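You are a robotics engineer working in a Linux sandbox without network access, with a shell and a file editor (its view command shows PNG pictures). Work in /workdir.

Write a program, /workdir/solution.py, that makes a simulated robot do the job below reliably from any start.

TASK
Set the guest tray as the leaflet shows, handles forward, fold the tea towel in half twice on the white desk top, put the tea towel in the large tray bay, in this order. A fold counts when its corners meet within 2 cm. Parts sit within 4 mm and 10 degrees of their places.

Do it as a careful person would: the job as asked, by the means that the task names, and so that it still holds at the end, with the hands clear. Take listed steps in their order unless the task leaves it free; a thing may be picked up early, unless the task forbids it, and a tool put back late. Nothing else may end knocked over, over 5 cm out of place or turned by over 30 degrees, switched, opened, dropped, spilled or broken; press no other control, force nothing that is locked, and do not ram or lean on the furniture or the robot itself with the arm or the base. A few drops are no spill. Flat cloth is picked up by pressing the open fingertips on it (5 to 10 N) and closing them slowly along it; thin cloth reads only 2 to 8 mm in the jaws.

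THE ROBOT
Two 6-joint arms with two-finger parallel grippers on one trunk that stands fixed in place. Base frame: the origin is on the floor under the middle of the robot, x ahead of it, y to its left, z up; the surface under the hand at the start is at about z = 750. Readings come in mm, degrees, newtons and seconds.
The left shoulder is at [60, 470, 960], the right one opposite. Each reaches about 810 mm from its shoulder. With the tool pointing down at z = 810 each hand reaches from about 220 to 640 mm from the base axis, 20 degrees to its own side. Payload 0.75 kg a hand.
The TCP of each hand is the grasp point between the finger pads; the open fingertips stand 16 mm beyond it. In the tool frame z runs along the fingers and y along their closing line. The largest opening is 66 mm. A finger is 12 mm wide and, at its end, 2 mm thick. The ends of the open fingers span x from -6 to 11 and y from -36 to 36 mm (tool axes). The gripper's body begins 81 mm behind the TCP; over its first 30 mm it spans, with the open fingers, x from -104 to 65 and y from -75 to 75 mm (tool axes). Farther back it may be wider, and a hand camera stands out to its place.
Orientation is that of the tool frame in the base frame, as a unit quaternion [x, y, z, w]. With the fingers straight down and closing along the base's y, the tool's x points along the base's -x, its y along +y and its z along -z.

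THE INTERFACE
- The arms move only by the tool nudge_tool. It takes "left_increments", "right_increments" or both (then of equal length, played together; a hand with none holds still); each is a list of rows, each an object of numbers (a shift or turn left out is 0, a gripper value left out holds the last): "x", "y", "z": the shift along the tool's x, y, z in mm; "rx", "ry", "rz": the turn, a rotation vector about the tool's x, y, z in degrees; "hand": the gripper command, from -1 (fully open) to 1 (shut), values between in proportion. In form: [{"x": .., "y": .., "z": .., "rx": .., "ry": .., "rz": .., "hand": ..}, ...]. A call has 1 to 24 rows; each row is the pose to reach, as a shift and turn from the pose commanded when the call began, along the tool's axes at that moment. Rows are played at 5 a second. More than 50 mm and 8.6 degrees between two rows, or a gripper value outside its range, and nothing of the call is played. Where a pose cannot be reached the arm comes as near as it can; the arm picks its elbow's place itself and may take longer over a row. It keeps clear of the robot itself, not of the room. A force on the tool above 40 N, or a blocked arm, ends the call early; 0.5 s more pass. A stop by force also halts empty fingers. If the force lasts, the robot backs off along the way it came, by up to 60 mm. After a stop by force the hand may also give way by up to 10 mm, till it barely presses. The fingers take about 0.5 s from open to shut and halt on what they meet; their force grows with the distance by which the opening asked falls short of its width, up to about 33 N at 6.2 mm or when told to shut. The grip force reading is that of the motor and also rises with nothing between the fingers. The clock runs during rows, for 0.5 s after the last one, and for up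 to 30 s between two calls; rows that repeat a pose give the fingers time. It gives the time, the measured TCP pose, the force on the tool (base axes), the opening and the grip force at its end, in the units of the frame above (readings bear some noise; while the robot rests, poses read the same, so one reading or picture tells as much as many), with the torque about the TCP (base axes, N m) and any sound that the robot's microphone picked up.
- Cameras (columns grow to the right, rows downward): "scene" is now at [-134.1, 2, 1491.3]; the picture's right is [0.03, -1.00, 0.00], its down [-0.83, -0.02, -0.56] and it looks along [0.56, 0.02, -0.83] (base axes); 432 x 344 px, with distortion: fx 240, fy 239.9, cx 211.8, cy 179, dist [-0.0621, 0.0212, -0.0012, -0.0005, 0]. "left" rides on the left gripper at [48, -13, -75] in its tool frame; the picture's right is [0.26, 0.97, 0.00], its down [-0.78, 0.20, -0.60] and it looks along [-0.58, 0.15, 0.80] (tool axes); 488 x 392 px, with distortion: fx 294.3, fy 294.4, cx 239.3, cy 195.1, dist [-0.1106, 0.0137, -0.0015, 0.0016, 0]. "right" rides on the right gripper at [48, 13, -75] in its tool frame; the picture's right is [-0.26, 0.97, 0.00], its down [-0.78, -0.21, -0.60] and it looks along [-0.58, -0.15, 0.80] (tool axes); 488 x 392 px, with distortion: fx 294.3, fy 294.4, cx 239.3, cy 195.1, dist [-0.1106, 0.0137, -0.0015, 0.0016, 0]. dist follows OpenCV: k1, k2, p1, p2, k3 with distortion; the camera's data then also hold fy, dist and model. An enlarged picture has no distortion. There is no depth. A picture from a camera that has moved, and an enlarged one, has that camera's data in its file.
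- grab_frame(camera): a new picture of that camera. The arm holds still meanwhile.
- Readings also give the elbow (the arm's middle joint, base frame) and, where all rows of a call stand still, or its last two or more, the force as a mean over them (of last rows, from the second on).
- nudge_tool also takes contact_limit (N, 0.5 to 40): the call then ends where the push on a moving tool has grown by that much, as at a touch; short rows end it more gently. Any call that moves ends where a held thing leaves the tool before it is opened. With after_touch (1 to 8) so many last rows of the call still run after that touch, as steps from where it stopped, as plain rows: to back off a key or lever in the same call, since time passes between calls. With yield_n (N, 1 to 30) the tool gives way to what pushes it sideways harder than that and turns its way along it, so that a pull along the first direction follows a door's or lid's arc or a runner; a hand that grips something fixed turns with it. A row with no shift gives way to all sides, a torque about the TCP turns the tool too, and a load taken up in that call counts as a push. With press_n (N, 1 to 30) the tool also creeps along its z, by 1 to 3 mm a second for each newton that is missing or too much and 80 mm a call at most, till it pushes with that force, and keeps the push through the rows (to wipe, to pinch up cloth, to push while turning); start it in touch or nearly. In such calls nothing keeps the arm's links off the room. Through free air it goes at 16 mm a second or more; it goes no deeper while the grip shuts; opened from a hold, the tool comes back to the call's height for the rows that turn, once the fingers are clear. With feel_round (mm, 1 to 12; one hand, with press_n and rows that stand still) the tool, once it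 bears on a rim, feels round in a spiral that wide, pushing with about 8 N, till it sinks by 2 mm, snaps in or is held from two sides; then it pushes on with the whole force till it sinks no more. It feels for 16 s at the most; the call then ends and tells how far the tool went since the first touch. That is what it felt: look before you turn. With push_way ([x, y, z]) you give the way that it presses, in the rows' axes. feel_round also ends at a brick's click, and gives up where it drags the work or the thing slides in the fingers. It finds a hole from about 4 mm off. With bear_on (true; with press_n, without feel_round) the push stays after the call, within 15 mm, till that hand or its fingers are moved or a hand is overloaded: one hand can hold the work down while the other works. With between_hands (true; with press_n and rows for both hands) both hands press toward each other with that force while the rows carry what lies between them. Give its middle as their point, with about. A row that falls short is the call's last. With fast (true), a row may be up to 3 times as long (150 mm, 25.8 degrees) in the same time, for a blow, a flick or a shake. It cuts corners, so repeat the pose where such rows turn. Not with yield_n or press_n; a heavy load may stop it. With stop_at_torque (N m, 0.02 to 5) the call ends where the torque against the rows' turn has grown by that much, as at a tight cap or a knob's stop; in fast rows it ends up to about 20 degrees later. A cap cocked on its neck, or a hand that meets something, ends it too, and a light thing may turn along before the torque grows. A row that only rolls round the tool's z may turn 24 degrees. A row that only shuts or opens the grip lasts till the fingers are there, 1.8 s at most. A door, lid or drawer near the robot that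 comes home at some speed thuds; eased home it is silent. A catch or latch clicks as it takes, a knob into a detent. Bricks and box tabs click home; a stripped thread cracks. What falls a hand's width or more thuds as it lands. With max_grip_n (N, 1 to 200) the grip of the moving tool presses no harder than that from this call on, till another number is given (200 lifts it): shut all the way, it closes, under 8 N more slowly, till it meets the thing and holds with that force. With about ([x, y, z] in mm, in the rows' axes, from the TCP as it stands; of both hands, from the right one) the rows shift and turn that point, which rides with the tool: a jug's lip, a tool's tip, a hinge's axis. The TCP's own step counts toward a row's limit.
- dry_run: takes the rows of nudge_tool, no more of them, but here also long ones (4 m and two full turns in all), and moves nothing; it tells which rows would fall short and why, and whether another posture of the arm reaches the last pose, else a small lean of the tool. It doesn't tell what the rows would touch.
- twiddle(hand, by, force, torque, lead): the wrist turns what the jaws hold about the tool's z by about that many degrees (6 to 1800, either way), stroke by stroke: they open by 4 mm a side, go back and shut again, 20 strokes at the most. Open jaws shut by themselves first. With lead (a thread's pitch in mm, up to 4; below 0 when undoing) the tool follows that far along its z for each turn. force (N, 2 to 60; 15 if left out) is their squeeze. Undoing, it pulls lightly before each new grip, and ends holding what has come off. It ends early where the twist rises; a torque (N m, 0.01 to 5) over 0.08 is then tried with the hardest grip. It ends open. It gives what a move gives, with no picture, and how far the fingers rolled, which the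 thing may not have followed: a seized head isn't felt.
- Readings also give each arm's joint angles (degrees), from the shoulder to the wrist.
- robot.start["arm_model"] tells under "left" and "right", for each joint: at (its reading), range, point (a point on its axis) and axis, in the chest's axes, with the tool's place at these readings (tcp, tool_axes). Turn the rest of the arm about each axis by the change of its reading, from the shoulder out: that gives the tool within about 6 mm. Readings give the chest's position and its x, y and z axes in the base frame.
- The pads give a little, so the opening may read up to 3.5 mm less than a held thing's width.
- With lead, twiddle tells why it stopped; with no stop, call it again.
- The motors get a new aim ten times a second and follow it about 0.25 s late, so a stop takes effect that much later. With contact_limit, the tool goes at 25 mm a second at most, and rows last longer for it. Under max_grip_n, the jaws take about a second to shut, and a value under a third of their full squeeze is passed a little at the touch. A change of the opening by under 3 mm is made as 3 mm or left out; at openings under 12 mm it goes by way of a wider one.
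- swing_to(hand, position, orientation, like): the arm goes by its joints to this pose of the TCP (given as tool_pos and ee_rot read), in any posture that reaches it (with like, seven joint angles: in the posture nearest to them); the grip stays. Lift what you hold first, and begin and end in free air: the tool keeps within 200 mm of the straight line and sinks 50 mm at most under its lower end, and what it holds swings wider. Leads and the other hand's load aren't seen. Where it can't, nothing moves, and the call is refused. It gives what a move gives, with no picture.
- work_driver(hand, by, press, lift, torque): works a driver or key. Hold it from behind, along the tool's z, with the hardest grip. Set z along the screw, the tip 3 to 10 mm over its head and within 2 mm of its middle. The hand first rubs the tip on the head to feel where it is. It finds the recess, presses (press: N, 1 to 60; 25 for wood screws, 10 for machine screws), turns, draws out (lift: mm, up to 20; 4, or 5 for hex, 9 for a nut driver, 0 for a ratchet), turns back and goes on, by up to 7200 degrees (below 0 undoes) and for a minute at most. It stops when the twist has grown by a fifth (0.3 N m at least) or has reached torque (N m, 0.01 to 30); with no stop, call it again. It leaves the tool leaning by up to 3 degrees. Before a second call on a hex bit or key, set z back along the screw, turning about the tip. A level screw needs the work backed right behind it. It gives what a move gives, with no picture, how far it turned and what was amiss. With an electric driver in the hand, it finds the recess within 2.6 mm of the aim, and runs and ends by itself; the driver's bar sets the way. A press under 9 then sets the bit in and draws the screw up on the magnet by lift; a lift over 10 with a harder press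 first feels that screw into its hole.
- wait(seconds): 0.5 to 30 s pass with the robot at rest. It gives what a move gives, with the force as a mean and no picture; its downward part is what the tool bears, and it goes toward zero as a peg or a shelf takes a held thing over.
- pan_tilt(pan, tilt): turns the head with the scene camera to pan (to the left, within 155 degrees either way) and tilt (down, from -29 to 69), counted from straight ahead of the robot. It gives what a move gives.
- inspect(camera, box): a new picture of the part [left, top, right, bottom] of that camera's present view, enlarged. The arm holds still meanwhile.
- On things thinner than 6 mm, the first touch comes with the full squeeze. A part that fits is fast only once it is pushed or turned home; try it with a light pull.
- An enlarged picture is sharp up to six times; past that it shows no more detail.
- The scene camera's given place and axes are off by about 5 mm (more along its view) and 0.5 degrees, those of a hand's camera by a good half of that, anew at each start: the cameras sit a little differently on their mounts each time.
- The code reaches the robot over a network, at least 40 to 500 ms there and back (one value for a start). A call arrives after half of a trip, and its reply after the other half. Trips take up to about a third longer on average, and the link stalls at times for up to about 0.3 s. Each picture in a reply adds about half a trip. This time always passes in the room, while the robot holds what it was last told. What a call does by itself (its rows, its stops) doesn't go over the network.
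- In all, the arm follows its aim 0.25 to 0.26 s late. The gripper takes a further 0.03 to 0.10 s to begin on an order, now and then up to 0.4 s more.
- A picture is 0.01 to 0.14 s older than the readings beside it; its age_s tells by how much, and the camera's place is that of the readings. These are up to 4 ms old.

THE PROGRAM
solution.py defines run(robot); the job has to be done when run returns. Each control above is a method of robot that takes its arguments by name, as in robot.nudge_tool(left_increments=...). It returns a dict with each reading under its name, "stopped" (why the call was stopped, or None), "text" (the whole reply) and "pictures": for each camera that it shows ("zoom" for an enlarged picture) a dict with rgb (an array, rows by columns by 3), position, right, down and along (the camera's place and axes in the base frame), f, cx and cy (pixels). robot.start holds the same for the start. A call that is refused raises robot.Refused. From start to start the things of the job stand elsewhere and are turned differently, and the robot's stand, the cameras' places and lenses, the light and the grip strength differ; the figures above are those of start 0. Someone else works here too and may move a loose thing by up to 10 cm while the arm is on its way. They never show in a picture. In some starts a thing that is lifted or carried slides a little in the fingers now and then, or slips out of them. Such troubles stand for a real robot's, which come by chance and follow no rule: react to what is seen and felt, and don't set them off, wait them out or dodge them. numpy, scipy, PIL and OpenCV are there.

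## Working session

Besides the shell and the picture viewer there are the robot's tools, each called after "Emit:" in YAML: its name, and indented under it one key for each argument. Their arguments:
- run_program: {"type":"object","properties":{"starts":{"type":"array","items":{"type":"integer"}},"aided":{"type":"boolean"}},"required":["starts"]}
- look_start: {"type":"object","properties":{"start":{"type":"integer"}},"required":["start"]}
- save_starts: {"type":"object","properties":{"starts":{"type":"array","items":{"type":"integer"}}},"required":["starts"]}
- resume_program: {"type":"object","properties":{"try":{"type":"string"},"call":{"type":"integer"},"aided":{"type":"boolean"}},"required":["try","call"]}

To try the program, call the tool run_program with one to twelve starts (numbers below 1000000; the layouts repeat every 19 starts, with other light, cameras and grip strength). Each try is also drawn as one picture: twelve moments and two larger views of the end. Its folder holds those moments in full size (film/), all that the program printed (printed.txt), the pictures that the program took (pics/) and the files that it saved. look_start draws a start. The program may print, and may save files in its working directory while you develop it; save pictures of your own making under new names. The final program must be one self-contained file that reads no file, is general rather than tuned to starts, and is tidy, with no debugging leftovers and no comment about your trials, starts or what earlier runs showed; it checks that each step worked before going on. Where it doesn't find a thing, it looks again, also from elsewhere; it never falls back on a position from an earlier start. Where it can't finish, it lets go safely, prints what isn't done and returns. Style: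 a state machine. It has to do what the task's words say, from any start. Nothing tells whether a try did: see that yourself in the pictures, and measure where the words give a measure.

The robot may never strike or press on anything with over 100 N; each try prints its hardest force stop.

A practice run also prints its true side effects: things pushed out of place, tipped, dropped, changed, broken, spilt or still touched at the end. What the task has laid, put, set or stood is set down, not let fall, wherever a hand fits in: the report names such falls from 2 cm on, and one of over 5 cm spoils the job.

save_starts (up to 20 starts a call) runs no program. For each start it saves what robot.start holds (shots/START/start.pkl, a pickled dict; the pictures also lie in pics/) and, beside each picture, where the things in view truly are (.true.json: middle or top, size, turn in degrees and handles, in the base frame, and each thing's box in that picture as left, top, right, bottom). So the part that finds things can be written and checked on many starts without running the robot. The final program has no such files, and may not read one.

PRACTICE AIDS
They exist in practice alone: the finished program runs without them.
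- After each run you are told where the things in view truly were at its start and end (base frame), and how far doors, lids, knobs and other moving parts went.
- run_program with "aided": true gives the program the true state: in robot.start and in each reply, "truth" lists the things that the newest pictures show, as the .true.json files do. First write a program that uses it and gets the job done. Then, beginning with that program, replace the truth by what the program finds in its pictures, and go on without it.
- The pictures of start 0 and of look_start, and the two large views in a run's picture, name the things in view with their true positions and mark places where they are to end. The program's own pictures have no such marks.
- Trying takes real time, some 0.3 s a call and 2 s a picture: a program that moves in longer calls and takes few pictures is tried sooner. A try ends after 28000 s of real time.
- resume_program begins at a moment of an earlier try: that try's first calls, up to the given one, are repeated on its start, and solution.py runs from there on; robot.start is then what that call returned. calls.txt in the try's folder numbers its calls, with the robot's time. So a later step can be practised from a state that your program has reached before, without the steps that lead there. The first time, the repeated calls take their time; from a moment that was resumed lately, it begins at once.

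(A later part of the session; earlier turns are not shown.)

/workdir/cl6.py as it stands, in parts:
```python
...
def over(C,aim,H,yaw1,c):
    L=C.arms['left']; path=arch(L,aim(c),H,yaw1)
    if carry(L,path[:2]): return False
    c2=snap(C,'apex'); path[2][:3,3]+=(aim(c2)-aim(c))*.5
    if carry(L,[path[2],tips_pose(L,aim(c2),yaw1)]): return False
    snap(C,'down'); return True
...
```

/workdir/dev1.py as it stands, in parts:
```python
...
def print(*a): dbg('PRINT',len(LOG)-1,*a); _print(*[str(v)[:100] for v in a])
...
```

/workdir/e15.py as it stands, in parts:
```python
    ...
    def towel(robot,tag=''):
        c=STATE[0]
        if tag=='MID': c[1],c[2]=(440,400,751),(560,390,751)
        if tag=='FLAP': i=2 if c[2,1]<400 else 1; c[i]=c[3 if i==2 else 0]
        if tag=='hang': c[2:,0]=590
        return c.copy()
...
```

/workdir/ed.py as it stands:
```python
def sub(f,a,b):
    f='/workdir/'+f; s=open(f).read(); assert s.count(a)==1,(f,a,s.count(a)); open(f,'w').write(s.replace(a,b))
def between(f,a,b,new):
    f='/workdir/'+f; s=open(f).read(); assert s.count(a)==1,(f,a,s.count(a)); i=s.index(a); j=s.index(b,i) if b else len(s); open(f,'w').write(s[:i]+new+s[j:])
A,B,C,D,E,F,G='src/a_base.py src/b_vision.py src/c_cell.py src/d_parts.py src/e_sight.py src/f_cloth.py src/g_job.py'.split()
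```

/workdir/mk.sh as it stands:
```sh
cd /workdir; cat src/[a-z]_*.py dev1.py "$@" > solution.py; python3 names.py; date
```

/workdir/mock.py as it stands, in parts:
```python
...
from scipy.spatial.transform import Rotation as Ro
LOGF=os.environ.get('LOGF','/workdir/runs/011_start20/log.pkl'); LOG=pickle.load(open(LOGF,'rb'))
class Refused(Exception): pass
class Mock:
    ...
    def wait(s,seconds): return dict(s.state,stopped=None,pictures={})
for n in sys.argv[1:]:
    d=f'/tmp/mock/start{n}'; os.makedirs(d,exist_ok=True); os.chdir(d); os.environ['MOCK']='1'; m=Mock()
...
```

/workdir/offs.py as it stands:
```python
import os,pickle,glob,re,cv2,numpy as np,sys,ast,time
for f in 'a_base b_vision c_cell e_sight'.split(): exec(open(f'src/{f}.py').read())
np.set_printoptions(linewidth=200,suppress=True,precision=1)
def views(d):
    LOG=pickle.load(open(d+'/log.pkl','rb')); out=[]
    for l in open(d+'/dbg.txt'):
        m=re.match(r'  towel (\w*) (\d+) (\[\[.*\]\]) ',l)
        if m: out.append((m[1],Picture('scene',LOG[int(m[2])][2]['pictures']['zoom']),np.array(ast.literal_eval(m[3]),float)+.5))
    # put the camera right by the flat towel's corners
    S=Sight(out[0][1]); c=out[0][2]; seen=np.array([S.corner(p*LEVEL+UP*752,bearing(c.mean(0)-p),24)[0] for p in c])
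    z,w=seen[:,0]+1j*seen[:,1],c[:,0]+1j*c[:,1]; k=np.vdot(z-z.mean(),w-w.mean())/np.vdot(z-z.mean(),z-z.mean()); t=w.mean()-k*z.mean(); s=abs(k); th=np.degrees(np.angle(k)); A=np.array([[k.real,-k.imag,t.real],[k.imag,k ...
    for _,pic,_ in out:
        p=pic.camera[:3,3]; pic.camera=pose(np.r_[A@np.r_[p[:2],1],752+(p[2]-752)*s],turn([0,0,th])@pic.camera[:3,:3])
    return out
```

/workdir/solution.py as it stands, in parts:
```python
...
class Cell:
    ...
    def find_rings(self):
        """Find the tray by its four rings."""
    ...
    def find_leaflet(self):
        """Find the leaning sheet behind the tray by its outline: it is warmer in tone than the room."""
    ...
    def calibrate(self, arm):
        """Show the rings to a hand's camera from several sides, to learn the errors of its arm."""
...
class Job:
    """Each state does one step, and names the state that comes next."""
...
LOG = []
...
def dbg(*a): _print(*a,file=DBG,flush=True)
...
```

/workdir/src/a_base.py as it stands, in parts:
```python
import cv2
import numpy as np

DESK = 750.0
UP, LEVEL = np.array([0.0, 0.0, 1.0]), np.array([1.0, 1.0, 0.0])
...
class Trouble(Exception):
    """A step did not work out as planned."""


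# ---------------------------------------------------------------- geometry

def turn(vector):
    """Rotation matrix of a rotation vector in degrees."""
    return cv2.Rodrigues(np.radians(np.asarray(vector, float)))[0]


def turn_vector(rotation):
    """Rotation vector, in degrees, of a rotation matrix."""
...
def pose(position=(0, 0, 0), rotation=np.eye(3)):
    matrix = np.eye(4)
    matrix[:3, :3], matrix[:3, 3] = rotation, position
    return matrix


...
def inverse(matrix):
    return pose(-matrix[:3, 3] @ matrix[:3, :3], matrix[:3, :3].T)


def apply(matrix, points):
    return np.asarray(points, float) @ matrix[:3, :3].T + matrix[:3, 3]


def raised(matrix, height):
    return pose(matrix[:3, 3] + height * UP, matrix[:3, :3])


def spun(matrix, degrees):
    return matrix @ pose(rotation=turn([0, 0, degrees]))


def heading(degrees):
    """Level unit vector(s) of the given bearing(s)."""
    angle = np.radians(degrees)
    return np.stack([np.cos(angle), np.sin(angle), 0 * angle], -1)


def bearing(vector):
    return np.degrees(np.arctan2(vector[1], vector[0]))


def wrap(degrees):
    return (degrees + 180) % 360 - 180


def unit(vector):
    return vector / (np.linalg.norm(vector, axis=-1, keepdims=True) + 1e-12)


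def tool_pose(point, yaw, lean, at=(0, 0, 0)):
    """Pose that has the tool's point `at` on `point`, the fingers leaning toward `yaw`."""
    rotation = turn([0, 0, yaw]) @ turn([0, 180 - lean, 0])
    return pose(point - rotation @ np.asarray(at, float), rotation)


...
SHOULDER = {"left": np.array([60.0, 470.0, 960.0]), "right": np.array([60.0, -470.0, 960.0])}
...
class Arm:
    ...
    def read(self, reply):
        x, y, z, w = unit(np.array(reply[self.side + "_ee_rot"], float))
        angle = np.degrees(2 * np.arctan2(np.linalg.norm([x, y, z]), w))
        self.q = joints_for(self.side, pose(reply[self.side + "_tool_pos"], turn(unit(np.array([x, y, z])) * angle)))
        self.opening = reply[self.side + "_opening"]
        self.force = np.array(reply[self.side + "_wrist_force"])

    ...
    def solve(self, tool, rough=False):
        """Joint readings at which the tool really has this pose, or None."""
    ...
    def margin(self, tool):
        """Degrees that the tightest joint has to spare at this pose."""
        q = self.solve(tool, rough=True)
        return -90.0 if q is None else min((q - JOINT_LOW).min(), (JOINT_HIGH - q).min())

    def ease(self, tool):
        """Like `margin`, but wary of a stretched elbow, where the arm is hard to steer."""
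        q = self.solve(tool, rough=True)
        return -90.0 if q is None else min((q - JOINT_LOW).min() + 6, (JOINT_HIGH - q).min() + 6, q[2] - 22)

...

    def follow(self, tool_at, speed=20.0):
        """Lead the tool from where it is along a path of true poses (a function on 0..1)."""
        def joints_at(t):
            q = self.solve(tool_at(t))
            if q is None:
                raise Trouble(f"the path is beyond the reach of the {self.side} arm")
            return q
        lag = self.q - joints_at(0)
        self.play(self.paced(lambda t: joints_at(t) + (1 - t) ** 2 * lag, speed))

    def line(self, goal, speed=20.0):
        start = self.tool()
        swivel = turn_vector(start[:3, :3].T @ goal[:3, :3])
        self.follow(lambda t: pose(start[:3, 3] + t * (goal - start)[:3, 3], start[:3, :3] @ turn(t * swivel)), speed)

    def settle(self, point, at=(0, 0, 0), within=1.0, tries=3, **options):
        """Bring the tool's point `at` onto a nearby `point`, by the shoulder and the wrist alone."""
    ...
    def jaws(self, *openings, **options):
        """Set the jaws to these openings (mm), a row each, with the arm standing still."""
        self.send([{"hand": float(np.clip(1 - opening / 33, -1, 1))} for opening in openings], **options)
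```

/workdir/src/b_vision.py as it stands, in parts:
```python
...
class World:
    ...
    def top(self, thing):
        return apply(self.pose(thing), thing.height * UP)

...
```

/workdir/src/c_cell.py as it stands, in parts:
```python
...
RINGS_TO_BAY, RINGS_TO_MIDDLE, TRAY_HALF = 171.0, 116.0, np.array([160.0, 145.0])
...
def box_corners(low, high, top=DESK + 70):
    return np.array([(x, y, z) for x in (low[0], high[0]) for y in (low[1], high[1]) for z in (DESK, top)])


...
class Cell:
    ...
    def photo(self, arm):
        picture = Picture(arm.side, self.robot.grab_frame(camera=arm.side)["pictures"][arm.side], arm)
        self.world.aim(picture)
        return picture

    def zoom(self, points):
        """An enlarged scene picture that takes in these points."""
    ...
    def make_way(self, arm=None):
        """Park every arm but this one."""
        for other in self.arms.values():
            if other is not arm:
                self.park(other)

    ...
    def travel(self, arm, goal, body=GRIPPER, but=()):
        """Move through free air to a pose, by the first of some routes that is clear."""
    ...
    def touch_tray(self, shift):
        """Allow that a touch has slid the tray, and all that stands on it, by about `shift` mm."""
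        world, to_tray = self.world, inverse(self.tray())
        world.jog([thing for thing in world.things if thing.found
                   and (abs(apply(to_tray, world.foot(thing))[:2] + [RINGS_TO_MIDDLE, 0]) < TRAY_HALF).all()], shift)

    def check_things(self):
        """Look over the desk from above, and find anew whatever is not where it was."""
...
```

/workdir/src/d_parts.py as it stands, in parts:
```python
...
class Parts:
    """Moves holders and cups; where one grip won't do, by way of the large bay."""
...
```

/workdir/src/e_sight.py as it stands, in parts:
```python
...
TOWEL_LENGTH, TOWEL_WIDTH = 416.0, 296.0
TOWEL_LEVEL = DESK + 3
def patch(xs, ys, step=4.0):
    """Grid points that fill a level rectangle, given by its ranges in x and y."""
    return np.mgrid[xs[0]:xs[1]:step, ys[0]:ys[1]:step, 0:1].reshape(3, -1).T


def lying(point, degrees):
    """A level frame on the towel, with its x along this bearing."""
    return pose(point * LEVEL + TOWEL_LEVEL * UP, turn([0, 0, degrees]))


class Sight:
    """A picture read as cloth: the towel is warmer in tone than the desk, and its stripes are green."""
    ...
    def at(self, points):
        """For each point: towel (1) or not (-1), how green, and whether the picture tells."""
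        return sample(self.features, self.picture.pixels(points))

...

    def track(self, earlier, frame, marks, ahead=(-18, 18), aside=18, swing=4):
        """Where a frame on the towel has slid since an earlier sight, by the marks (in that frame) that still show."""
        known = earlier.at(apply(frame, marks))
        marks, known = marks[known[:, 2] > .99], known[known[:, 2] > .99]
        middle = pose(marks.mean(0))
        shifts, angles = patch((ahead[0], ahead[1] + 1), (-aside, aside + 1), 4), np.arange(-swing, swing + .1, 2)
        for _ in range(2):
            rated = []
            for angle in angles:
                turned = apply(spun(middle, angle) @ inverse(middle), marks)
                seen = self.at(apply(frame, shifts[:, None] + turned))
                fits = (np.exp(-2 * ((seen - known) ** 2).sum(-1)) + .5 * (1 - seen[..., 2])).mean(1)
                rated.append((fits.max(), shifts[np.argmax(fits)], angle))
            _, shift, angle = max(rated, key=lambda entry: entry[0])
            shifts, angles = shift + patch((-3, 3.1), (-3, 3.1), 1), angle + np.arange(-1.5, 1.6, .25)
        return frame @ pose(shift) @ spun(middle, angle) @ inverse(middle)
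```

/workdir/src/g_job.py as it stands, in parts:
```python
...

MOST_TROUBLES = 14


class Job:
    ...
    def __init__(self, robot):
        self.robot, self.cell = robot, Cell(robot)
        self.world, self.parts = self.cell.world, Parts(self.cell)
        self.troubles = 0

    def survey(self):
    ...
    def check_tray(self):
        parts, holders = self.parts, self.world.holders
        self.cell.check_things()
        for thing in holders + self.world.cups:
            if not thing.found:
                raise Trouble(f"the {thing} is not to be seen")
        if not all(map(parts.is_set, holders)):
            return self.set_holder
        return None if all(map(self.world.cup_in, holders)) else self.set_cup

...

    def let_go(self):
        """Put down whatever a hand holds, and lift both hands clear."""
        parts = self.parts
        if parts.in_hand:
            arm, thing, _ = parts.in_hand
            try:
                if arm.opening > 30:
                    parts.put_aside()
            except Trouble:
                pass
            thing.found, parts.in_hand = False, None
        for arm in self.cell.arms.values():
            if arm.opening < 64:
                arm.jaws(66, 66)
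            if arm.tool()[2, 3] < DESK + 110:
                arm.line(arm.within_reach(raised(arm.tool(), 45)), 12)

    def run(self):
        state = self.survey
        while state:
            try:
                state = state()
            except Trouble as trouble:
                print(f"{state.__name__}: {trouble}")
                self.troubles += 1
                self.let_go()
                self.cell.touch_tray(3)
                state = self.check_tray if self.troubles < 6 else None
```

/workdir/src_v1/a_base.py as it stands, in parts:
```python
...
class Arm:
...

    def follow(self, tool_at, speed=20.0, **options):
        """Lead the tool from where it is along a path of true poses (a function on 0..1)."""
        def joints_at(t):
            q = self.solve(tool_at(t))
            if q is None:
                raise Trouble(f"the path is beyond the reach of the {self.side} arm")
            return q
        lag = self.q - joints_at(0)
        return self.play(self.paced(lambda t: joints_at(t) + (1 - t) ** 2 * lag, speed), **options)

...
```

```bash
cd /workdir && python3 - <<'E'
from ed import *
between(E,"    def track(self, earlier",None,'''    def pattern(self, frame, marks):
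        """Those marks (in a frame on the towel) that the picture tells of, and how they look."""
        looks = self.at(apply(frame, marks))
        return marks[looks[:, 2] > .99], looks[looks[:, 2] > .99]

    def match(self, pattern, frame, ahead=(-18, 18), aside=18, swing=4):
        """Slide a frame to where the picture shows a pattern best; gives the frame and the fit (up to 1)."""
        marks, looks = pattern
        middle = pose(marks.mean(0))
        shifts, angles = patch((ahead[0], ahead[1] + 1), (-aside, aside + 1), 4), np.arange(-swing, swing + .1, 2)
        for _ in range(2):
            rated = []
            for angle in angles:
                turned = apply(spun(middle, angle) @ inverse(middle), marks)
                seen = self.at(apply(frame, shifts[:, None] + turned))
                fits = (np.exp(-2 * ((seen - looks) ** 2).sum(-1)) + .5 * (1 - seen[..., 2])).mean(1)
                rated.append((fits.max(), shifts[np.argmax(fits)], angle))
            fit, shift, angle = max(rated, key=lambda entry: entry[0])
            shifts, angles = shift + patch((-3, 3.1), (-3, 3.1), 1), angle + np.arange(-1.5, 1.6, .25)
        return frame @ pose(shift) @ spun(middle, angle) @ inverse(middle), fit


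class Shape:
    """How the towel lies. Its frame is at the near left corner, with x along the left edge."""

    def __init__(self, sight):
        self.sight, outline = sight, sight.outline()
        guess = (cv2.minAreaRect(outline[:, :2].astype(np.float32))[2] + 45) % 90 - 45
        near, far = (sight.corner(outline[np.argmax(outline @ heading(guess + outward))], guess + outward + 180, 10)[0]
                     for outward in (135, 45))
        self.frame, self.length = lying(near, bearing(far - near)), np.linalg.norm(far - near)
        self.outline = apply(inverse(self.frame), outline)
        self.width = -self.outline[:, 1].min()
        self.area = cv2.contourArea(self.outline[:, :2].astype(np.float32))
        self.bearing, self.along, self.left = bearing(far - near), self.frame[:3, 0], self.frame[:3, 1]

    def point(self, along, across):
        """The point so far along the left edge, and so far in from it."""
        return apply(self.frame, (along, -across, 0))

    def measures(self, length, width, within):
        """Whether the outline is a rectangle of about this size."""
        return (abs(self.length - length) < within and abs(self.width - width) < within
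                and self.area > .9 * (length - within / 2) * (width - within / 2))

    def end(self, across, way):
        """How far along lies the near (-1) or far (1) end, so far in from the left edge."""
        lane = self.outline[abs(self.outline[:, 1] + across) < 6, 0]
        return np.median(lane[way * lane > (way * lane).max() - 8])

    def right_edge(self, along):
        """How far in from the left edge lies the right one, so far along."""
        lane = -self.outline[abs(self.outline[:, 0] - along) < 12, 1]
        return np.median(lane[lane > lane.max() - 8])

    def flap(self, way):
        """The corner of the near (-1) or far (1) flap, if it sticks out past the crease, and its inward bearing."""
        inward = 56 if way > 0 else 106
        half = self.outline[way * (self.outline[:, 0] - self.length / 2) > -10]
        if -half[:, 1].min() < TOWEL_WIDTH / 2 + 22:
            return None
        half = half[half[:, 1] < -TOWEL_WIDTH / 2]
        place, halving, fit = self.sight.corner(apply(self.frame, half[np.argmin(half @ heading(inward))]), self.bearing + inward, 12)
        return (place, halving) if fit > .6 else None
''')
sub(A,'''    def follow(self, tool_at, speed=20.0):''','''    def follow(self, tool_at, speed=20.0, **options):''')
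sub(A,'''(1 - t) ** 2 * lag, speed))''','''(1 - t) ** 2 * lag, speed), **options)''')
sub(A,'''import numpy as np
''','''import numpy as np
from scipy.interpolate import PchipInterpolator
''')
E
cat > src/f_cloth.py <<'E'


# ---------------------------------------------------------- handling the towel

TIPS = np.array([2.7, 0.0, 16.0])
TOWEL_BOX = box_corners((200, 100), (790, 650), DESK + 10)
PINCH_FORCE = 7
# Carrying an edge over: radius of its arc, how far in from the arc and how high it peaks, and its slack.
MIDDLE_ARC = (128, 0, 158, -10)
FLAP_ARCS = {1: (132, 35, 150, -12), -1: (132, 35, 130, -5)}
# Where the fingertips end, from the spot that the cloth in them is to cover: along, to the left, up.
MIDDLE_AIM = (-6, -15, 7)
FLAP_AIMS = {1: (-9, -12, 15), -1: (-1, -3, 15)}
END_PINCH = (72, 44, 0)  # in from the open side, opening, outer finger beyond the end
END_LIFT, END_SHORT, END_DROP = 220, 4, 15
SWEEP = (1, 33)


class ClothHand:
    """The moves of a hand that works cloth with its fingertips."""

    def __init__(self, cell, arm):
        self.cell, self.arm = cell, arm

    def tips(self):
        return apply(self.arm.tool(), TIPS)

    def yaw(self):
        return bearing(self.arm.tool()[:3, 1]) - 90

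    def reach(self, point, yaw, toward=None, tilt=np.zeros(3)):
        """Pose with the fingertips on a point, leaning toward a bearing no more than the arm needs."""
        toward = bearing(point - SHOULDER[self.arm.side]) if toward is None else toward
        upright = turn(np.cross(tilt, UP)) @ tool_pose(point, yaw, 0)[:3, :3]
        for lean in range(60):
            rotation = turn(-lean * heading(toward + 90)) @ upright
            tool = raised(pose(point - rotation @ TIPS, rotation), 4.6 * abs(rotation[2, 0]) + abs(rotation[2, 1]))
            q = self.arm.solve(tool)
            if q is not None and q[2] > 34 and self.arm.margin(tool) > 0:
                return tool
        raise Trouble("a place on the towel is out of reach")

    def flat_reach(self, point, yaw):
        """Like `reach`, with both fingertips at one height."""
        facing_out = abs(wrap(yaw - bearing(point - SHOULDER[self.arm.side]))) < 90
        return self.reach(point, yaw, yaw if facing_out else yaw + 180)

    def push_way(self):
        """The way to press, in the tool's axes, so that the soft arm bears straight down."""
        arm = self.arm
        slopes = np.array([apply(arm.tool(arm.q + .1 * step), TIPS) - self.tips() for step in np.eye(6)])
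        give = slopes.T @ (np.array([.15, .15, .125, .5, .5, .5]) * slopes[:, 2])
        return (-unit(give) @ arm.tool()[:3, :3]).tolist()

    def press(self, tool, opening, force):
        """Come down on the cloth with open fingers."""
        arm = self.arm
        self.cell.travel(arm, raised(tool, 35))
        arm.jaws(opening, opening, max_grip_n=200)
        arm.line(raised(tool, 8))
        arm.line(raised(tool, 1.5), 6)
        arm.settle(apply(tool, TIPS) + 1.5 * UP, TIPS, 1.5, 1)
        arm.jaws(*[opening] * 8, press_n=force, push_way=self.push_way())

    def pinch(self, point, height, yaw, opening):
        self.press(self.flat_reach(point * LEVEL + (DESK + height) * UP, yaw), opening, PINCH_FORCE)
        self.arm.jaws(*np.linspace(opening, 0, int(opening / 4) + 1), 0, 0, press_n=PINCH_FORCE, push_way=self.push_way())
        self.check_hold()

    def check_hold(self):
        if self.arm.opening < .6:
            raise Trouble("the fingers hold no cloth")

    def lead(self, tools, speed=14.0, **options):
        """Lead the fingertips on a smooth path through these poses."""
        tools = [self.arm.tool()] + tools
        first = tools[0][:3, :3]
        knots = np.array([np.r_[apply(tool, TIPS), turn_vector(tool[:3, :3] @ first.T)] for tool in tools])
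        marks = np.r_[0, np.cumsum(np.linalg.norm(np.diff(knots, axis=0), axis=1) + .01)]
        path = PchipInterpolator(marks / marks[-1], knots)

        def tool_at(t):
            rotation = turn(path(t)[3:]) @ first
            return pose(path(t)[:3] - rotation @ TIPS, rotation)

        self.arm.follow(tool_at, speed, **options)

    def carry(self, tools, speed=14.0):
        self.lead(tools, speed)
        self.check_hold()

    def lift(self, height):
        tool = raised(self.arm.tool(), height)
        self.lead([tool if self.arm.ease(tool) > 8 else self.reach(self.tips() + height * UP, self.yaw())], 10)

    def release(self):
        self.arm.jaws(16, 32, 32)
        self.lift(35)

    def arc(self, start, start_yaw, end, end_yaw, way, arc):
        """Poses that take a pinched edge over a crease that lies across `way`; the second is the peak."""
        radius, peak_in, height, slack = arc
        crease = end * LEVEL + DESK * UP - radius * way
        back = (start - crease) @ way
        aside, turning = (start - crease) * LEVEL - back * way, wrap(start_yaw - end_yaw)
        stations = (((back + peak_in) / 2, .57 * height + 4, .75), (peak_in, height + 6, .5),
                    (.574 * (radius + slack), .819 * (radius + slack) + 4, .28),
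                    (.883 * (radius + slack), .47 * (radius + slack) + 4, .1), (radius, end[2] - DESK, 0))
        return [self.reach(crease + out * way + up * UP + share * aside, end_yaw + share * turning)
                for out, up, share in stations]

    def sweep(self, point, way, opening, lean, back, ahead, height):
        """Slip the hindmost fingertip under a cuff that lies toward `back` of a point, and turn it over."""
        yaw = bearing(way) - 90

        def station(out, up):
            tool = self.reach(point * LEVEL + (out + opening / 2) * way + (DESK + up) * UP, yaw, tilt=lean * way)
            tip = apply(tool, [(x, -np.sign(tool[:3, 1] @ way) * opening / 2, 16) for x in (-1.8, 7.5)])
            return pose(tool[:3, 3] + (point + out * way - tip.mean(0)) * LEVEL + (DESK + up - tip[:, 2].min()) * UP, tool[:3, :3])

        if self.tips()[2] > DESK + 100:
            self.cell.travel(self.arm, station(-back, height + 35))
        self.arm.jaws(*np.linspace(self.arm.opening, opening, 4)[1:], opening)
        self.lead([station(-back, height + 22), station(-back, height + 2)], 7)
        self.lead([station(-back / 2, height), station(0, height + 1), station(ahead / 2, height + 8),
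                   station(ahead + 5, height + 16), station(ahead + 10, height + 45)], 6)


class Towel:
    """Folds the towel with the left hand: lengthwise by its middle and its two flaps, then across."""

    def __init__(self, cell):
        self.cell, self.hand = cell, ClothHand(cell, cell.arms["left"])
        self.shape = self.flat = None

    def look(self, box=TOWEL_BOX):
        return Sight(self.cell.zoom(box))

    def survey(self):
        """See how the towel lies, with both arms out of the way."""
        self.cell.make_way()
        outline = self.look().outline()
        self.shape = Shape(self.look(box_corners(outline.min(0) - 30, outline.max(0) + 30, DESK + 10)))
        if self.shape.measures(TOWEL_LENGTH, TOWEL_WIDTH, 22):
            self.flat = self.shape
        return self.shape

    def handy_place(self, slack):
        """The frame nearest to the towel's own in which it lies clear of the robot, the tray and the desk's edge."""
        shape = self.shape
        place = lying(shape.frame[:3, 3], np.clip(shape.bearing, -5 - slack / 3, 5 + slack / 3))
        corners = np.array([(0, 0, 0), (shape.length, 0, 0), (0, -shape.width, 0), (shape.length, -shape.width, 0)])
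        place[:3, 3] += apply(shape.frame, corners.mean(0)) - apply(place, corners.mean(0))
        corners, tray_side = apply(place, corners), self.cell.tray()[1, 3] + TRAY_HALF[1]
        place[0, 3] = np.clip(place[0, 3], 295 - slack, 315 + slack)
        place[1, 3] += np.clip(0, tray_side + 45 - slack - corners[:, 1].min(), tray_side + 400 + slack - corners[:, 1].max())
        return place

    def slide(self, place):
        """Slide the flat towel to a new place under the open fingertips."""
        hand, shape = self.hand, self.shape
        motion, middle = place @ inverse(shape.frame), shape.point(shape.length / 2, shape.width / 2)
        way = apply(motion, middle) - middle
        start = middle + 60 * way / max(np.linalg.norm(way), 30)
        end, turning = apply(motion, start), bearing(motion[:3, 0])
        yaw = bearing((start + end) / 2 - SHOULDER["left"]) - turning / 2
        hand.press(hand.flat_reach(start - 2 * UP, yaw), 66, 3)
        rest = hand.tips()[2] - TOWEL_LEVEL
        hand.lead([hand.flat_reach(end + rest * UP, yaw + turning)], 6, press_n=3, push_way=hand.push_way())
        hand.lift(35)

    def carry_middle(self, attempt):
        """Carry the middle of the right edge onto the left edge; the two ends trail as flaps."""
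        hand, shape = self.hand, self.shape
        middle = shape.length / 2
        pattern = shape.sight.pattern(shape.frame, np.vstack([patch((-12, 200), (-70, 12), 5), patch((200, 300), (-30, 12), 5)]))
        hand.pinch(shape.point(middle, shape.right_edge(middle) - 8), 1, shape.bearing, 24 + 4 * attempt)
        start, yaw, frame = hand.tips(), hand.yaw(), shape.frame
        aim = np.array(MIDDLE_AIM) + (middle, 0, 0)
        for stations in (slice(2), slice(2, None)):
            frame, _ = self.look().match(pattern, frame)
            hand.carry(hand.arc(start, yaw, apply(frame, aim), bearing(frame[:3, 0]), frame[:3, 1], MIDDLE_ARC)[stations])
        hand.release()

    def lay_flap(self, way, attempt):
        """Lay the corner of the near (-1) or far (1) flap on the corner below it."""
        hand, shape, opening = self.hand, self.shape, 24 + 2 * attempt
        corner, inward = shape.flap(way)
        self.cell.travel(hand.arm, raised(hand.flat_reach(corner + 10 * heading(inward) - 22 * heading(inward - 90), inward - 90), 55))
        hand.arm.jaws(40, 40)
        seen, halving, fit = Sight(self.cell.photo(hand.arm)).corner(corner, inward, 12)
        if fit > .7:
            corner, inward = seen, halving
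        hand.pinch(corner + (opening / 2 - 2) * heading(inward), 1, inward - 90, opening)
        end = apply(shape.frame, np.array(FLAP_AIMS[way]) + (shape.length * (way > 0), 0, 0))
        hand.carry(hand.arc(hand.tips(), inward - 90, end, shape.bearing - 40 * way, shape.left, FLAP_ARCS[way]))
        hand.release()

    def fold_across(self, attempt):
        """Lay the near end of the strip on its far end."""
        hand, shape = self.hand, self.shape
        across, opening, outside = END_PINCH
        opening += 4 * attempt
        near, far = shape.end(across, -1), shape.end(across, 1) - 4
        pattern = shape.sight.pattern(shape.frame, patch((far - 70, far + 16), (-170, 16), 5))
        hand.pinch(shape.point(near + opening / 2 - outside, across), 3, shape.bearing - 90, opening)
        start, yaw = hand.tips() * LEVEL + DESK * UP, shape.bearing - 90
        hand.carry([hand.reach(start + 10 * shape.along + 80 * UP, yaw)], 10)
        self.look()
        hand.carry([hand.reach(start + 25 * shape.along + END_LIFT * UP, yaw)], 10)
        frame, aim = shape.frame, (far - opening + outside + END_SHORT, -across, END_DROP)
        for ahead, aside, swing, share in (((-150, 10), 32, 10, .55), ((-18, 18), 18, 4, 1)):
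            frame, _ = self.look().match(pattern, frame, ahead, aside, swing)
            end = apply(frame, aim)
            hand.carry([hand.reach(end + (1 - share) * (hand.tips() - end + 27 * UP), bearing(frame[:3, 0]) - 90)], 10)
        if SWEEP[0] == 1:
            hand.sweep(hand.tips(), frame[:3, 0], 66, 8, SWEEP[1], 40, 11)
        else:
            hand.release()
            hand.sweep(hand.tips(), frame[:3, 0], 0, 20, SWEEP[1], 40, 11)

    def top_fit(self):
        """How well the far end of the packet shows the pattern of the ply that should lie on top."""
        shape, flat = self.shape, self.flat
        frame = raised(shape.frame, 10) @ pose((shape.length - 10, 0, 0), turn([0, 180, 0]))
        frame, body = shape.sight.match(flat.sight.pattern(flat.frame, patch((55, 175), (-125, -12))), frame, (-24, 24), 16, 6)
        end, fit = shape.sight.match(flat.sight.pattern(flat.frame, patch((6, 56), (-125, -6), 3)), frame, (-6, 6), 4, 2)
        return body, fit, end

    def open_cuff(self, attempt):
        shape = self.shape
        self.hand.sweep(shape.point(shape.length - 50, (55, 30, 90)[attempt % 3]), shape.along, 0, 20, 45, 40, 11)

    def move_to_bay(self, attempt):
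        """Lead the packet by its crease over the tray's rim, and lay it in the large bay."""
        hand, shape, tray = self.hand, self.shape, self.cell.tray()
        across, opening, way = shape.width / 2, 36 + 4 * attempt, -tray[:3, 1]
        yaw, last = shape.bearing - 90, bearing(tray[:3, 0])
        hand.pinch(shape.point(shape.end(across, -1) + opening / 2 - 5, across), 7, yaw, opening)
        start = hand.tips()
        rim, end = apply(tray, [(-RINGS_TO_BAY - 15, 190, 0), (-RINGS_TO_BAY, -90, 0)])

        def station(point, height, share):
            return hand.reach(point * LEVEL + (DESK + height) * UP, yaw + share * (last - yaw))

        hand.carry([station(start - 15 * shape.along + 5 * way, 25, .05),
                    station(np.array([rim[0] - 15, .7 * start[1] + .3 * rim[1], 0]), 30, .45), station(rim, 40, .9)], 8)
        self.cell.touch_tray(1)
        hand.carry([station((rim + end) / 2, 40, 1), station(end - 50 * way, 35, 1), station(end, 17, 1)], 8)
        hand.arm.jaws(10, 20, 20)
        hand.arm.line(hand.arm.tool() @ pose((0, 0, -45)), 8)
E
sed -n 1,200p cl5.py | grep -n "def drag" ; cat names.py
```

```text
49:def drag(C,c,a,w,H):
import dis,builtins,sys,types
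code=compile(open('solution.py').read(),'s','exec'); known=set(dir(builtins))|{i.argval for i in dis.get_instructions(code) if i.opname in('STORE_NAME','STORE_GLOBAL')}
def walk(c):
    for i in dis.get_instructions(c):
        if i.opname=='LOAD_GLOBAL' and i.argval not in known: print('UNDEFINED',i.argval,'in',c.co_name)
    for k in c.co_consts:
        if isinstance(k,types.CodeType): walk(k)
walk(code)
```

```bash
cd /workdir && python3 - <<'E'
from ed import *
sub(F,"MIDDLE_AIM = (-6, -15, 7)","MIDDLE_AIM = (-6, -18, 7)")
sub(F,"FLAP_AIMS = {1: (-9, -12, 15), -1: (-1, -3, 15)}","FLAP_AIMS = {1: (-7, -12, 15), -1: (-1, -3, 15)}")
sub(F,"aim = np.array(MIDDLE_AIM) + (middle, 0, 0)","aim = np.array(MIDDLE_AIM) + (apply(inverse(frame), start)[0], 0, 0)")
between(F,"    def survey(self):","    def handy_place",'''    def survey(self):
        """See how the towel lies, with both arms out of the way; None once it has reached the tray."""
        self.cell.make_way()
        self.outline = self.look(box_corners((200, -200), (790, 650), DESK + 10)).outline()
        if self.outline[:, 1].mean() < self.cell.tray()[1, 3] + TRAY_HALF[1]:
            return None
        self.shape = Shape(self.look(box_corners(self.outline.min(0) - 30, self.outline.max(0) + 30, DESK + 10)))
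        if self.shape.measures(TOWEL_LENGTH, TOWEL_WIDTH, 22):
            self.flat = self.shape
        return self.shape

    def lies_in_bay(self):
        """Whether all of the towel shows within the large bay."""
        return (abs(apply(inverse(self.cell.tray()), self.outline)[:, :2] + [RINGS_TO_BAY - 10, 0]) < [108, 145]).all()

    def lies_handy(self):
        return np.allclose(self.handy_place(22), self.shape.frame, atol=1e-3)

''')
sub(F,"self.shape = self.flat = None","self.outline = self.shape = self.flat = None")
sub(G,'''        self.world, self.parts = self.cell.world, Parts(self.cell)
        self.troubles = 0
''','''        self.world, self.parts, self.towel = self.cell.world, Parts(self.cell), Towel(self.cell)
        self.troubles, self.attempts, self.checkpoint = 0, {}, self.survey
''')
sub(G,'''        parts, holders = self.parts, self.world.holders
        self.cell.check_things()''','''        parts, holders = self.parts, self.world.holders
        self.checkpoint = self.check_tray
        self.cell.check_things()''')
sub(G,"return None if all(map(self.world.cup_in, holders)) else self.set_cup","return self.check_towel if all(map(self.world.cup_in, holders)) else self.set_cup")
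sub(G,"    def let_go(self):",'''    def attempt(self, step):
        """How often a step has been tried before; it is given up after a few."""
        self.attempts[step] = self.attempts.get(step, -1) + 1
        if self.attempts[step] >= MOST_ATTEMPTS:
            raise GiveUp(f"{step} did not work")
        return self.attempts[step]

    def check_towel(self):
        towel, self.checkpoint = self.towel, self.check_towel
        shape = towel.survey()
        if shape is None:
            if not towel.lies_in_bay():
                raise GiveUp("the towel lies over the tray's rim")
            return None
        if shape is towel.flat:
            return self.carry_middle if towel.lies_handy() or self.attempts.get("sliding") == 2 else self.slide_towel
        if shape.length > TOWEL_LENGTH - 50:
            return self.lay_far_flap if shape.flap(1) else self.lay_near_flap if shape.flap(-1) else self.fold_across
        if shape.length < TOWEL_LENGTH / 2 + 50:
            return self.open_cuff if towel.has_cuff() and self.attempts.get("opening the cuff") != 2 else self.move_to_bay
        raise GiveUp("the towel is crumpled")

    def slide_towel(self):
        self.attempt("sliding")
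        self.towel.slide(self.towel.handy_place(0))
        return self.check_towel

    def carry_middle(self):
        self.towel.carry_middle(self.attempt("carrying the towel's middle over"))
        return self.check_towel

    def lay_far_flap(self):
        self.towel.lay_flap(1, self.attempt("laying the far corner"))
        return self.check_towel

    def lay_near_flap(self):
        self.towel.lay_flap(-1, self.attempt("laying the near corner"))
        return self.check_towel

    def fold_across(self):
        self.towel.fold_across(self.attempt("the second fold"))
        return self.check_towel

    def open_cuff(self):
        self.towel.open_cuff(self.attempt("opening the cuff"))
        return self.check_towel

    def move_to_bay(self):
        self.towel.move_to_bay(self.attempt("moving the towel to the tray"))
        return self.check_towel

    def let_go(self):''')
sub(G,"MOST_TROUBLES = 14\n","MOST_TROUBLES, MOST_ATTEMPTS = 10, 4\n")
between(G,"    def run(self):",None,'''    def run(self):
        state = self.survey
        while state:
            try:
                state = state()
            except Trouble as trouble:
                print(f"{state.__name__}: {trouble}")
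                self.troubles += 1
                self.let_go()
                self.cell.touch_tray(3)
                state = None if self.troubles >= MOST_TROUBLES or isinstance(trouble, GiveUp) else self.checkpoint
''')
sub(A,'''    """A step did not work out as planned."""
''','''    """A step did not work out as planned."""


class GiveUp(Trouble):
    """The job cannot be finished."""
''')
sub(F,"    def open_cuff(self, attempt):",'''    def has_cuff(self):
        return self.top_fit()[1] < CUFF_FIT

    def open_cuff(self, attempt):''')
sub(F,"SWEEP = (1, 33)\n","SWEEP = (1, 33)\nCUFF_FIT = .6\n")
sub(G,'''            if arm.opening < 64:
                arm.jaws(66, 66)
''','''            if arm.opening < 64:
                arm.jaws(*[32 if arm.opening < 12 else 66] * 3)
''')
E
cat > off8.py <<'E'
exec(open('offs.py').read()); exec(open('src/f_cloth.py').read())
for d in sorted(glob.glob(f'runs/{sys.argv[1]}_*')):
    V=views(d); r=[d[-3:]]; T=Towel.__new__(Towel); t=time.time()
    for tag,pic,c in V:
        if tag not in('begin','MID','FLAP','MISS','SECOND'): continue
        S=T.shape=Shape(Sight(pic)); r.append(f'{tag[0]}{S.length:.0f}x{S.width:.0f}/{S.area/S.length/S.width:.2f}')
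        if tag=='begin': T.flat=S
        if tag in('MID','FLAP','MISS'):
            for way,k in((1,2),(-1,1)):
                f=S.flap(way)
                if f: r.append(f'{"FN"[way<0]}{(f[0]-c[k])[:2].round().astype(int)}{f[1]-S.bearing:.0f}')
        if tag=='SECOND':
            b,f,e=T.top_fit(); r.append(f'body {b:.2f} end {f:.2f} est {apply(inverse(S.frame),e[:3,3])[:2]-[S.length,0]} true {(c[0]-c[3])[:2]}')
    print(*r,round(time.time()-t,1))
E
OMP_NUM_THREADS=1 python3 off8.py 022; OMP_NUM_THREADS=1 python3 off8.py 021 | sed 's/.* S/S/'
```

```text
203 b407x299/1.00 M410x197/0.83 F[-2  1]61 N[-2 -1]116 F421x196/0.76 N[-3 -2]106 F415x149/0.98 S251x157/0.94 body 0.71 end 0.80 est [-15.9   0.4] true [-218.  -36.] 1.0
207 b407x300/1.00 M411x201/0.83 F[-2  0]66 N[-4 -1]111 F418x202/0.77 N[-4 -1]111 F415x152/0.97 S199x165/0.97 body 0.87 end 0.91 est [-14.8 -15.5] true [0. 1.] 0.9
208 b408x299/1.00 M416x193/0.81 F[-2  0]61 N[-2 -1]116 F420x203/0.75 N[-2  0]111 F418x154/0.98 S187x166/0.98 body 0.82 end 0.73 est [-11.6  -1.7] true [-59.   6.] 1.0
222 b407x299/1.00 M410x206/0.79 F[-4  1]56 N[-4 -1]111 F416x209/0.75 N[-4 -2]106 F417x151/0.96 S202x163/0.97 body 0.89 end 0.89 est [-14.3 -16.7] true [ 4. -4.] 1.0
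226 b429x314/0.99 M435x209/0.80 F[14  1]66 N[8 0]111 F442x215/0.73 N[12  1]111 F438x155/0.95 S215x167/0.97 body 0.87 end 0.89 est [-17.4 -13. ] true [3. 7.] 1.0
227 b407x300/1.00 M413x193/0.84 F[-3  0]61 N[-4 -2]116 F415x198/0.78 N[-4 -2]111 F415x151/0.98 S188x161/1.00 body 0.88 end 0.70 est [-6.5 -4.8] true [-50.   9.] 0.9
241 b408x299/1.00 M411x195/0.82 F[-2  1]56 N[-4 -1]116 F432x191/0.75 N[-2 -1]116 F409x153/0.95 S197x163/0.98 body 0.80 end 0.88 est [-14.3 -17.4] true [-17.  14.] 0.9
245 b409x297/1.00 M415x188/0.84 F[0 1]61 N[-4 -2]116 F419x190/0.79 N[-3 -1]116 F418x149/0.97 S204x163/0.97 body 0.86 end 0.90 est [-14.2 -13.8] true [6. 2.] 0.9
246 b408x300/0.99 M414x152/0.87 F422x158/0.79 F414x138/0.90 S220x143/0.89 body 0.75 end 0.57 est [-10.5   8.8] true [-37.  15.] 0.8
260 b407x298/1.00 M410x200/0.82 F[-2  0]61 N[-2  0]116 F423x202/0.76 N[-3 -1]111 F422x150/0.96 S203x162/0.97 body 0.86 end 0.90 est [-19.5 -16.8] true [-8. -2.] 0.9
264 b407x300/1.00 M413x155/0.89 M414x154/0.90 F414x174/0.87 N[-2 -1]111 F412x166/0.97 S246x164/0.95 body 0.71 end 0.76 est [-30.2   5.3] true [-218.  -33.] 1.0
265 b407x299/1.00 M413x149/0.84 F418x163/0.77 F404x141/0.89 S192x171/0.92 body 0.75 end 0.73 est [-16.7 -33.6] true [-24. -22.] 0.9
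S256x151/1.01 body 0.73 end 0.81 est [-26.1   6. ] true [-200.   26.] 1.1
S252x142/0.92 body 0.69 end 0.79 est [-13.4  -2.4] true [-212.  -83.] 1.0
S247x158/0.94 body 0.68 end 0.74 est [ -5.7 -37.2] true [-202.   -9.] 0.9
S188x162/1.06 body 0.80 end 0.73 est [-15.5 -19.4] true [-72.   2.] 1.1
S233x167/0.93 body 0.74 end 0.58 est [  6.2 -14.3] true [-159.  -88.] 1.2
S208x163/0.97 body 0.85 end 0.92 est [-17.3 -20. ] true [7. 9.] 0.9
S201x168/0.99 body 0.73 end 0.54 est [5.2 8.2] true [-38. -26.] 0.9
245 b409x297/1.00 M413x169/0.82 M414x170/0.81 N[-3 -1]121 0.4
S243x163/0.94 body 0.67 end 0.80 est [-21.8   4. ] true [-216.  -20.] 0.8
S198x164/0.96 body 0.89 end 0.89 est [-14.4 -13.3] true [ 1. -6.] 1.2
S420x160/0.95 body 0.84 end 0.74 est [-6.6  7. ] true [-415.   15.] 1.0
S415x149/0.96 body 0.82 end 0.65 est [-0.3 -7.5] true [-410.   62.] 1.0
```

```bash
cd /workdir && sed -i 's/^CUFF_FIT = .6/CUFF_FIT = .82/' src/f_cloth.py && cat > p3.py <<'E'
import os
NUMBER=int(os.getcwd().split('start')[-1]) if 'start' in os.getcwd() else 0
def spy(cls,name,after,before=None):
    f=getattr(cls,name)
    def g(self,*a,**k):
        if before: before(self,*a,**k)
        r=f(self,*a,**k); after and after(self,r,*a,**k); return r
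    setattr(cls,name,g)
def corners(robot):
    for t in robot.truth or []:
        if t['name']=='tea towel': return np.array(t['own_corners'],float),t
    return np.zeros((4,3)),dict(lies_open=0,top_z=0)
SEEN=[]
def seen(T,r,*a):
    c,t=corners(T.cell.robot); dbg('  towel',len(LOG)-1,c.astype(int).tolist(),t['lies_open'],t['top_z']); SEEN.append((len(LOG)-1,r.picture.camera,c)); pickle.dump(SEEN,open('seen.pkl','wb'))
spy(Towel,'look',seen)
def surveyed(T,s):
    c,t=corners(T.cell.robot)
    dbg('SURVEY',len(LOG)-1,c.astype(int).tolist(),'BAY' if s is None else f'{s.length:.0f}x{s.width:.0f}/{s.area/s.length/s.width:.2f} at {s.frame[:2,3]} {s.bearing:.0f}')
spy(Towel,'survey',surveyed)
spy(Towel,'top_fit',lambda s,r:dbg('  fit %.2f %.2f'%r[:2]))
spy(Sight,'match',lambda s,r,p,f,*a:dbg('    match',(inverse(f)@r[0])[:2,3],'%.1f fit %.2f'%(bearing((inverse(f)@r[0])[:3,0]),r[1])))
spy(ClothHand,'press',lambda s,r,t,*a:dbg('    pressed',len(LOG)-1,s.tips()-apply(t,TIPS),'roll %.1f'%np.degrees(s.arm.tool()[2,1])))
spy(ClothHand,'check_hold',None,lambda s:dbg('    hold',len(LOG)-1,s.tips(),s.arm.opening))
spy(ClothHand,'pinch',lambda s,r,*a:dbg('    closed',s.arm.opening))
for n in 'slide carry_middle lay_flap fold_across open_cuff move_to_bay'.split(): spy(Towel,n,None,lambda s,*a,n=n:dbg('STEP',n,*[x for x in a if np.isscalar(x)]))
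def towel_only(J):
    def survey():
        c=J.cell; c.make_way(); c.find_rings(); c.find_leaflet(); c.calibrate(c.arms['left']); return J.check_towel
    J.survey=survey
def variant(k): pass
def main(robot):
    J=Job(robot); towel_only(J); variant(NUMBER); J.run(); J.cell.make_way(); J.towel.look(box_corners((200,-200),(790,650)))
    c,t=corners(robot); dbg('END',c.astype(int).tolist(),robot.clock); print('gap',round(max(np.linalg.norm((a-b)[:2]) for a in c for b in c)))
E
cat > smoke3.py <<'E'
# kinematic mock; scene pictures come from an old cloth run by the step in hand
import sys,os,pickle,re,traceback,numpy as np
exec(open('mock.py').read().split('for n in sys.argv')[0].replace("os.environ.get('LOGF','/workdir/runs/011_start20/log.pkl')",repr(os.path.abspath(sys.argv[1])+'/log.pkl')))
tags={}
for l in open(sys.argv[1]+'/dbg.txt'):
    m=re.match(r'  towel (\w+) (\d+)',l)
    if m: tags.setdefault(m[1],[]).append(LOG[int(m[2])][2])
code=open('solution.py').read(); os.makedirs('/tmp/sm/start'+sys.argv[2],exist_ok=True); os.chdir('/tmp/sm/start'+sys.argv[2]); G={}; exec(compile(code,'sol','exec'),G)
m=Mock(); now=[next(r for n,_,r in LOG if n=='inspect')]; m.inspect=lambda **k:now[0]
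J=G['Job'](G['Rec'](m)); G['variant'](int(sys.argv[2])); c=J.cell; c.make_way(); now[0]=[r for n,_,r in LOG if n=='inspect'][1]; c.find_rings()
T=J.towel
for pic,steps in ((tags['begin'][0],[lambda:T.slide(G['spun'](T.handy_place(0),8)@G['pose']((30,-10,0))),lambda:T.carry_middle(0)]),(tags['MID'][0],[]),(tags['FLAP'][0],[]),(tags['FLAP'][1],[]),(tags['SECOND'][0],[lambda:T.open_cuff(0)])):
    now[0]=pic; s=J.check_towel(); print(s.__name__,T.lies_handy())
    for f in steps+[s]: f()
print('ok',m.n,m.state['clock'])
E
sh mk.sh p3.py && OMP_NUM_THREADS=1 python3 smoke3.py runs/022_start207 304
```

```text
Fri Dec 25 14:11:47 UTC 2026
slide_towel False
lay_far_flap False
lay_near_flap True
fold_across False
move_to_bay False
ok 86 241.7999999999956
```

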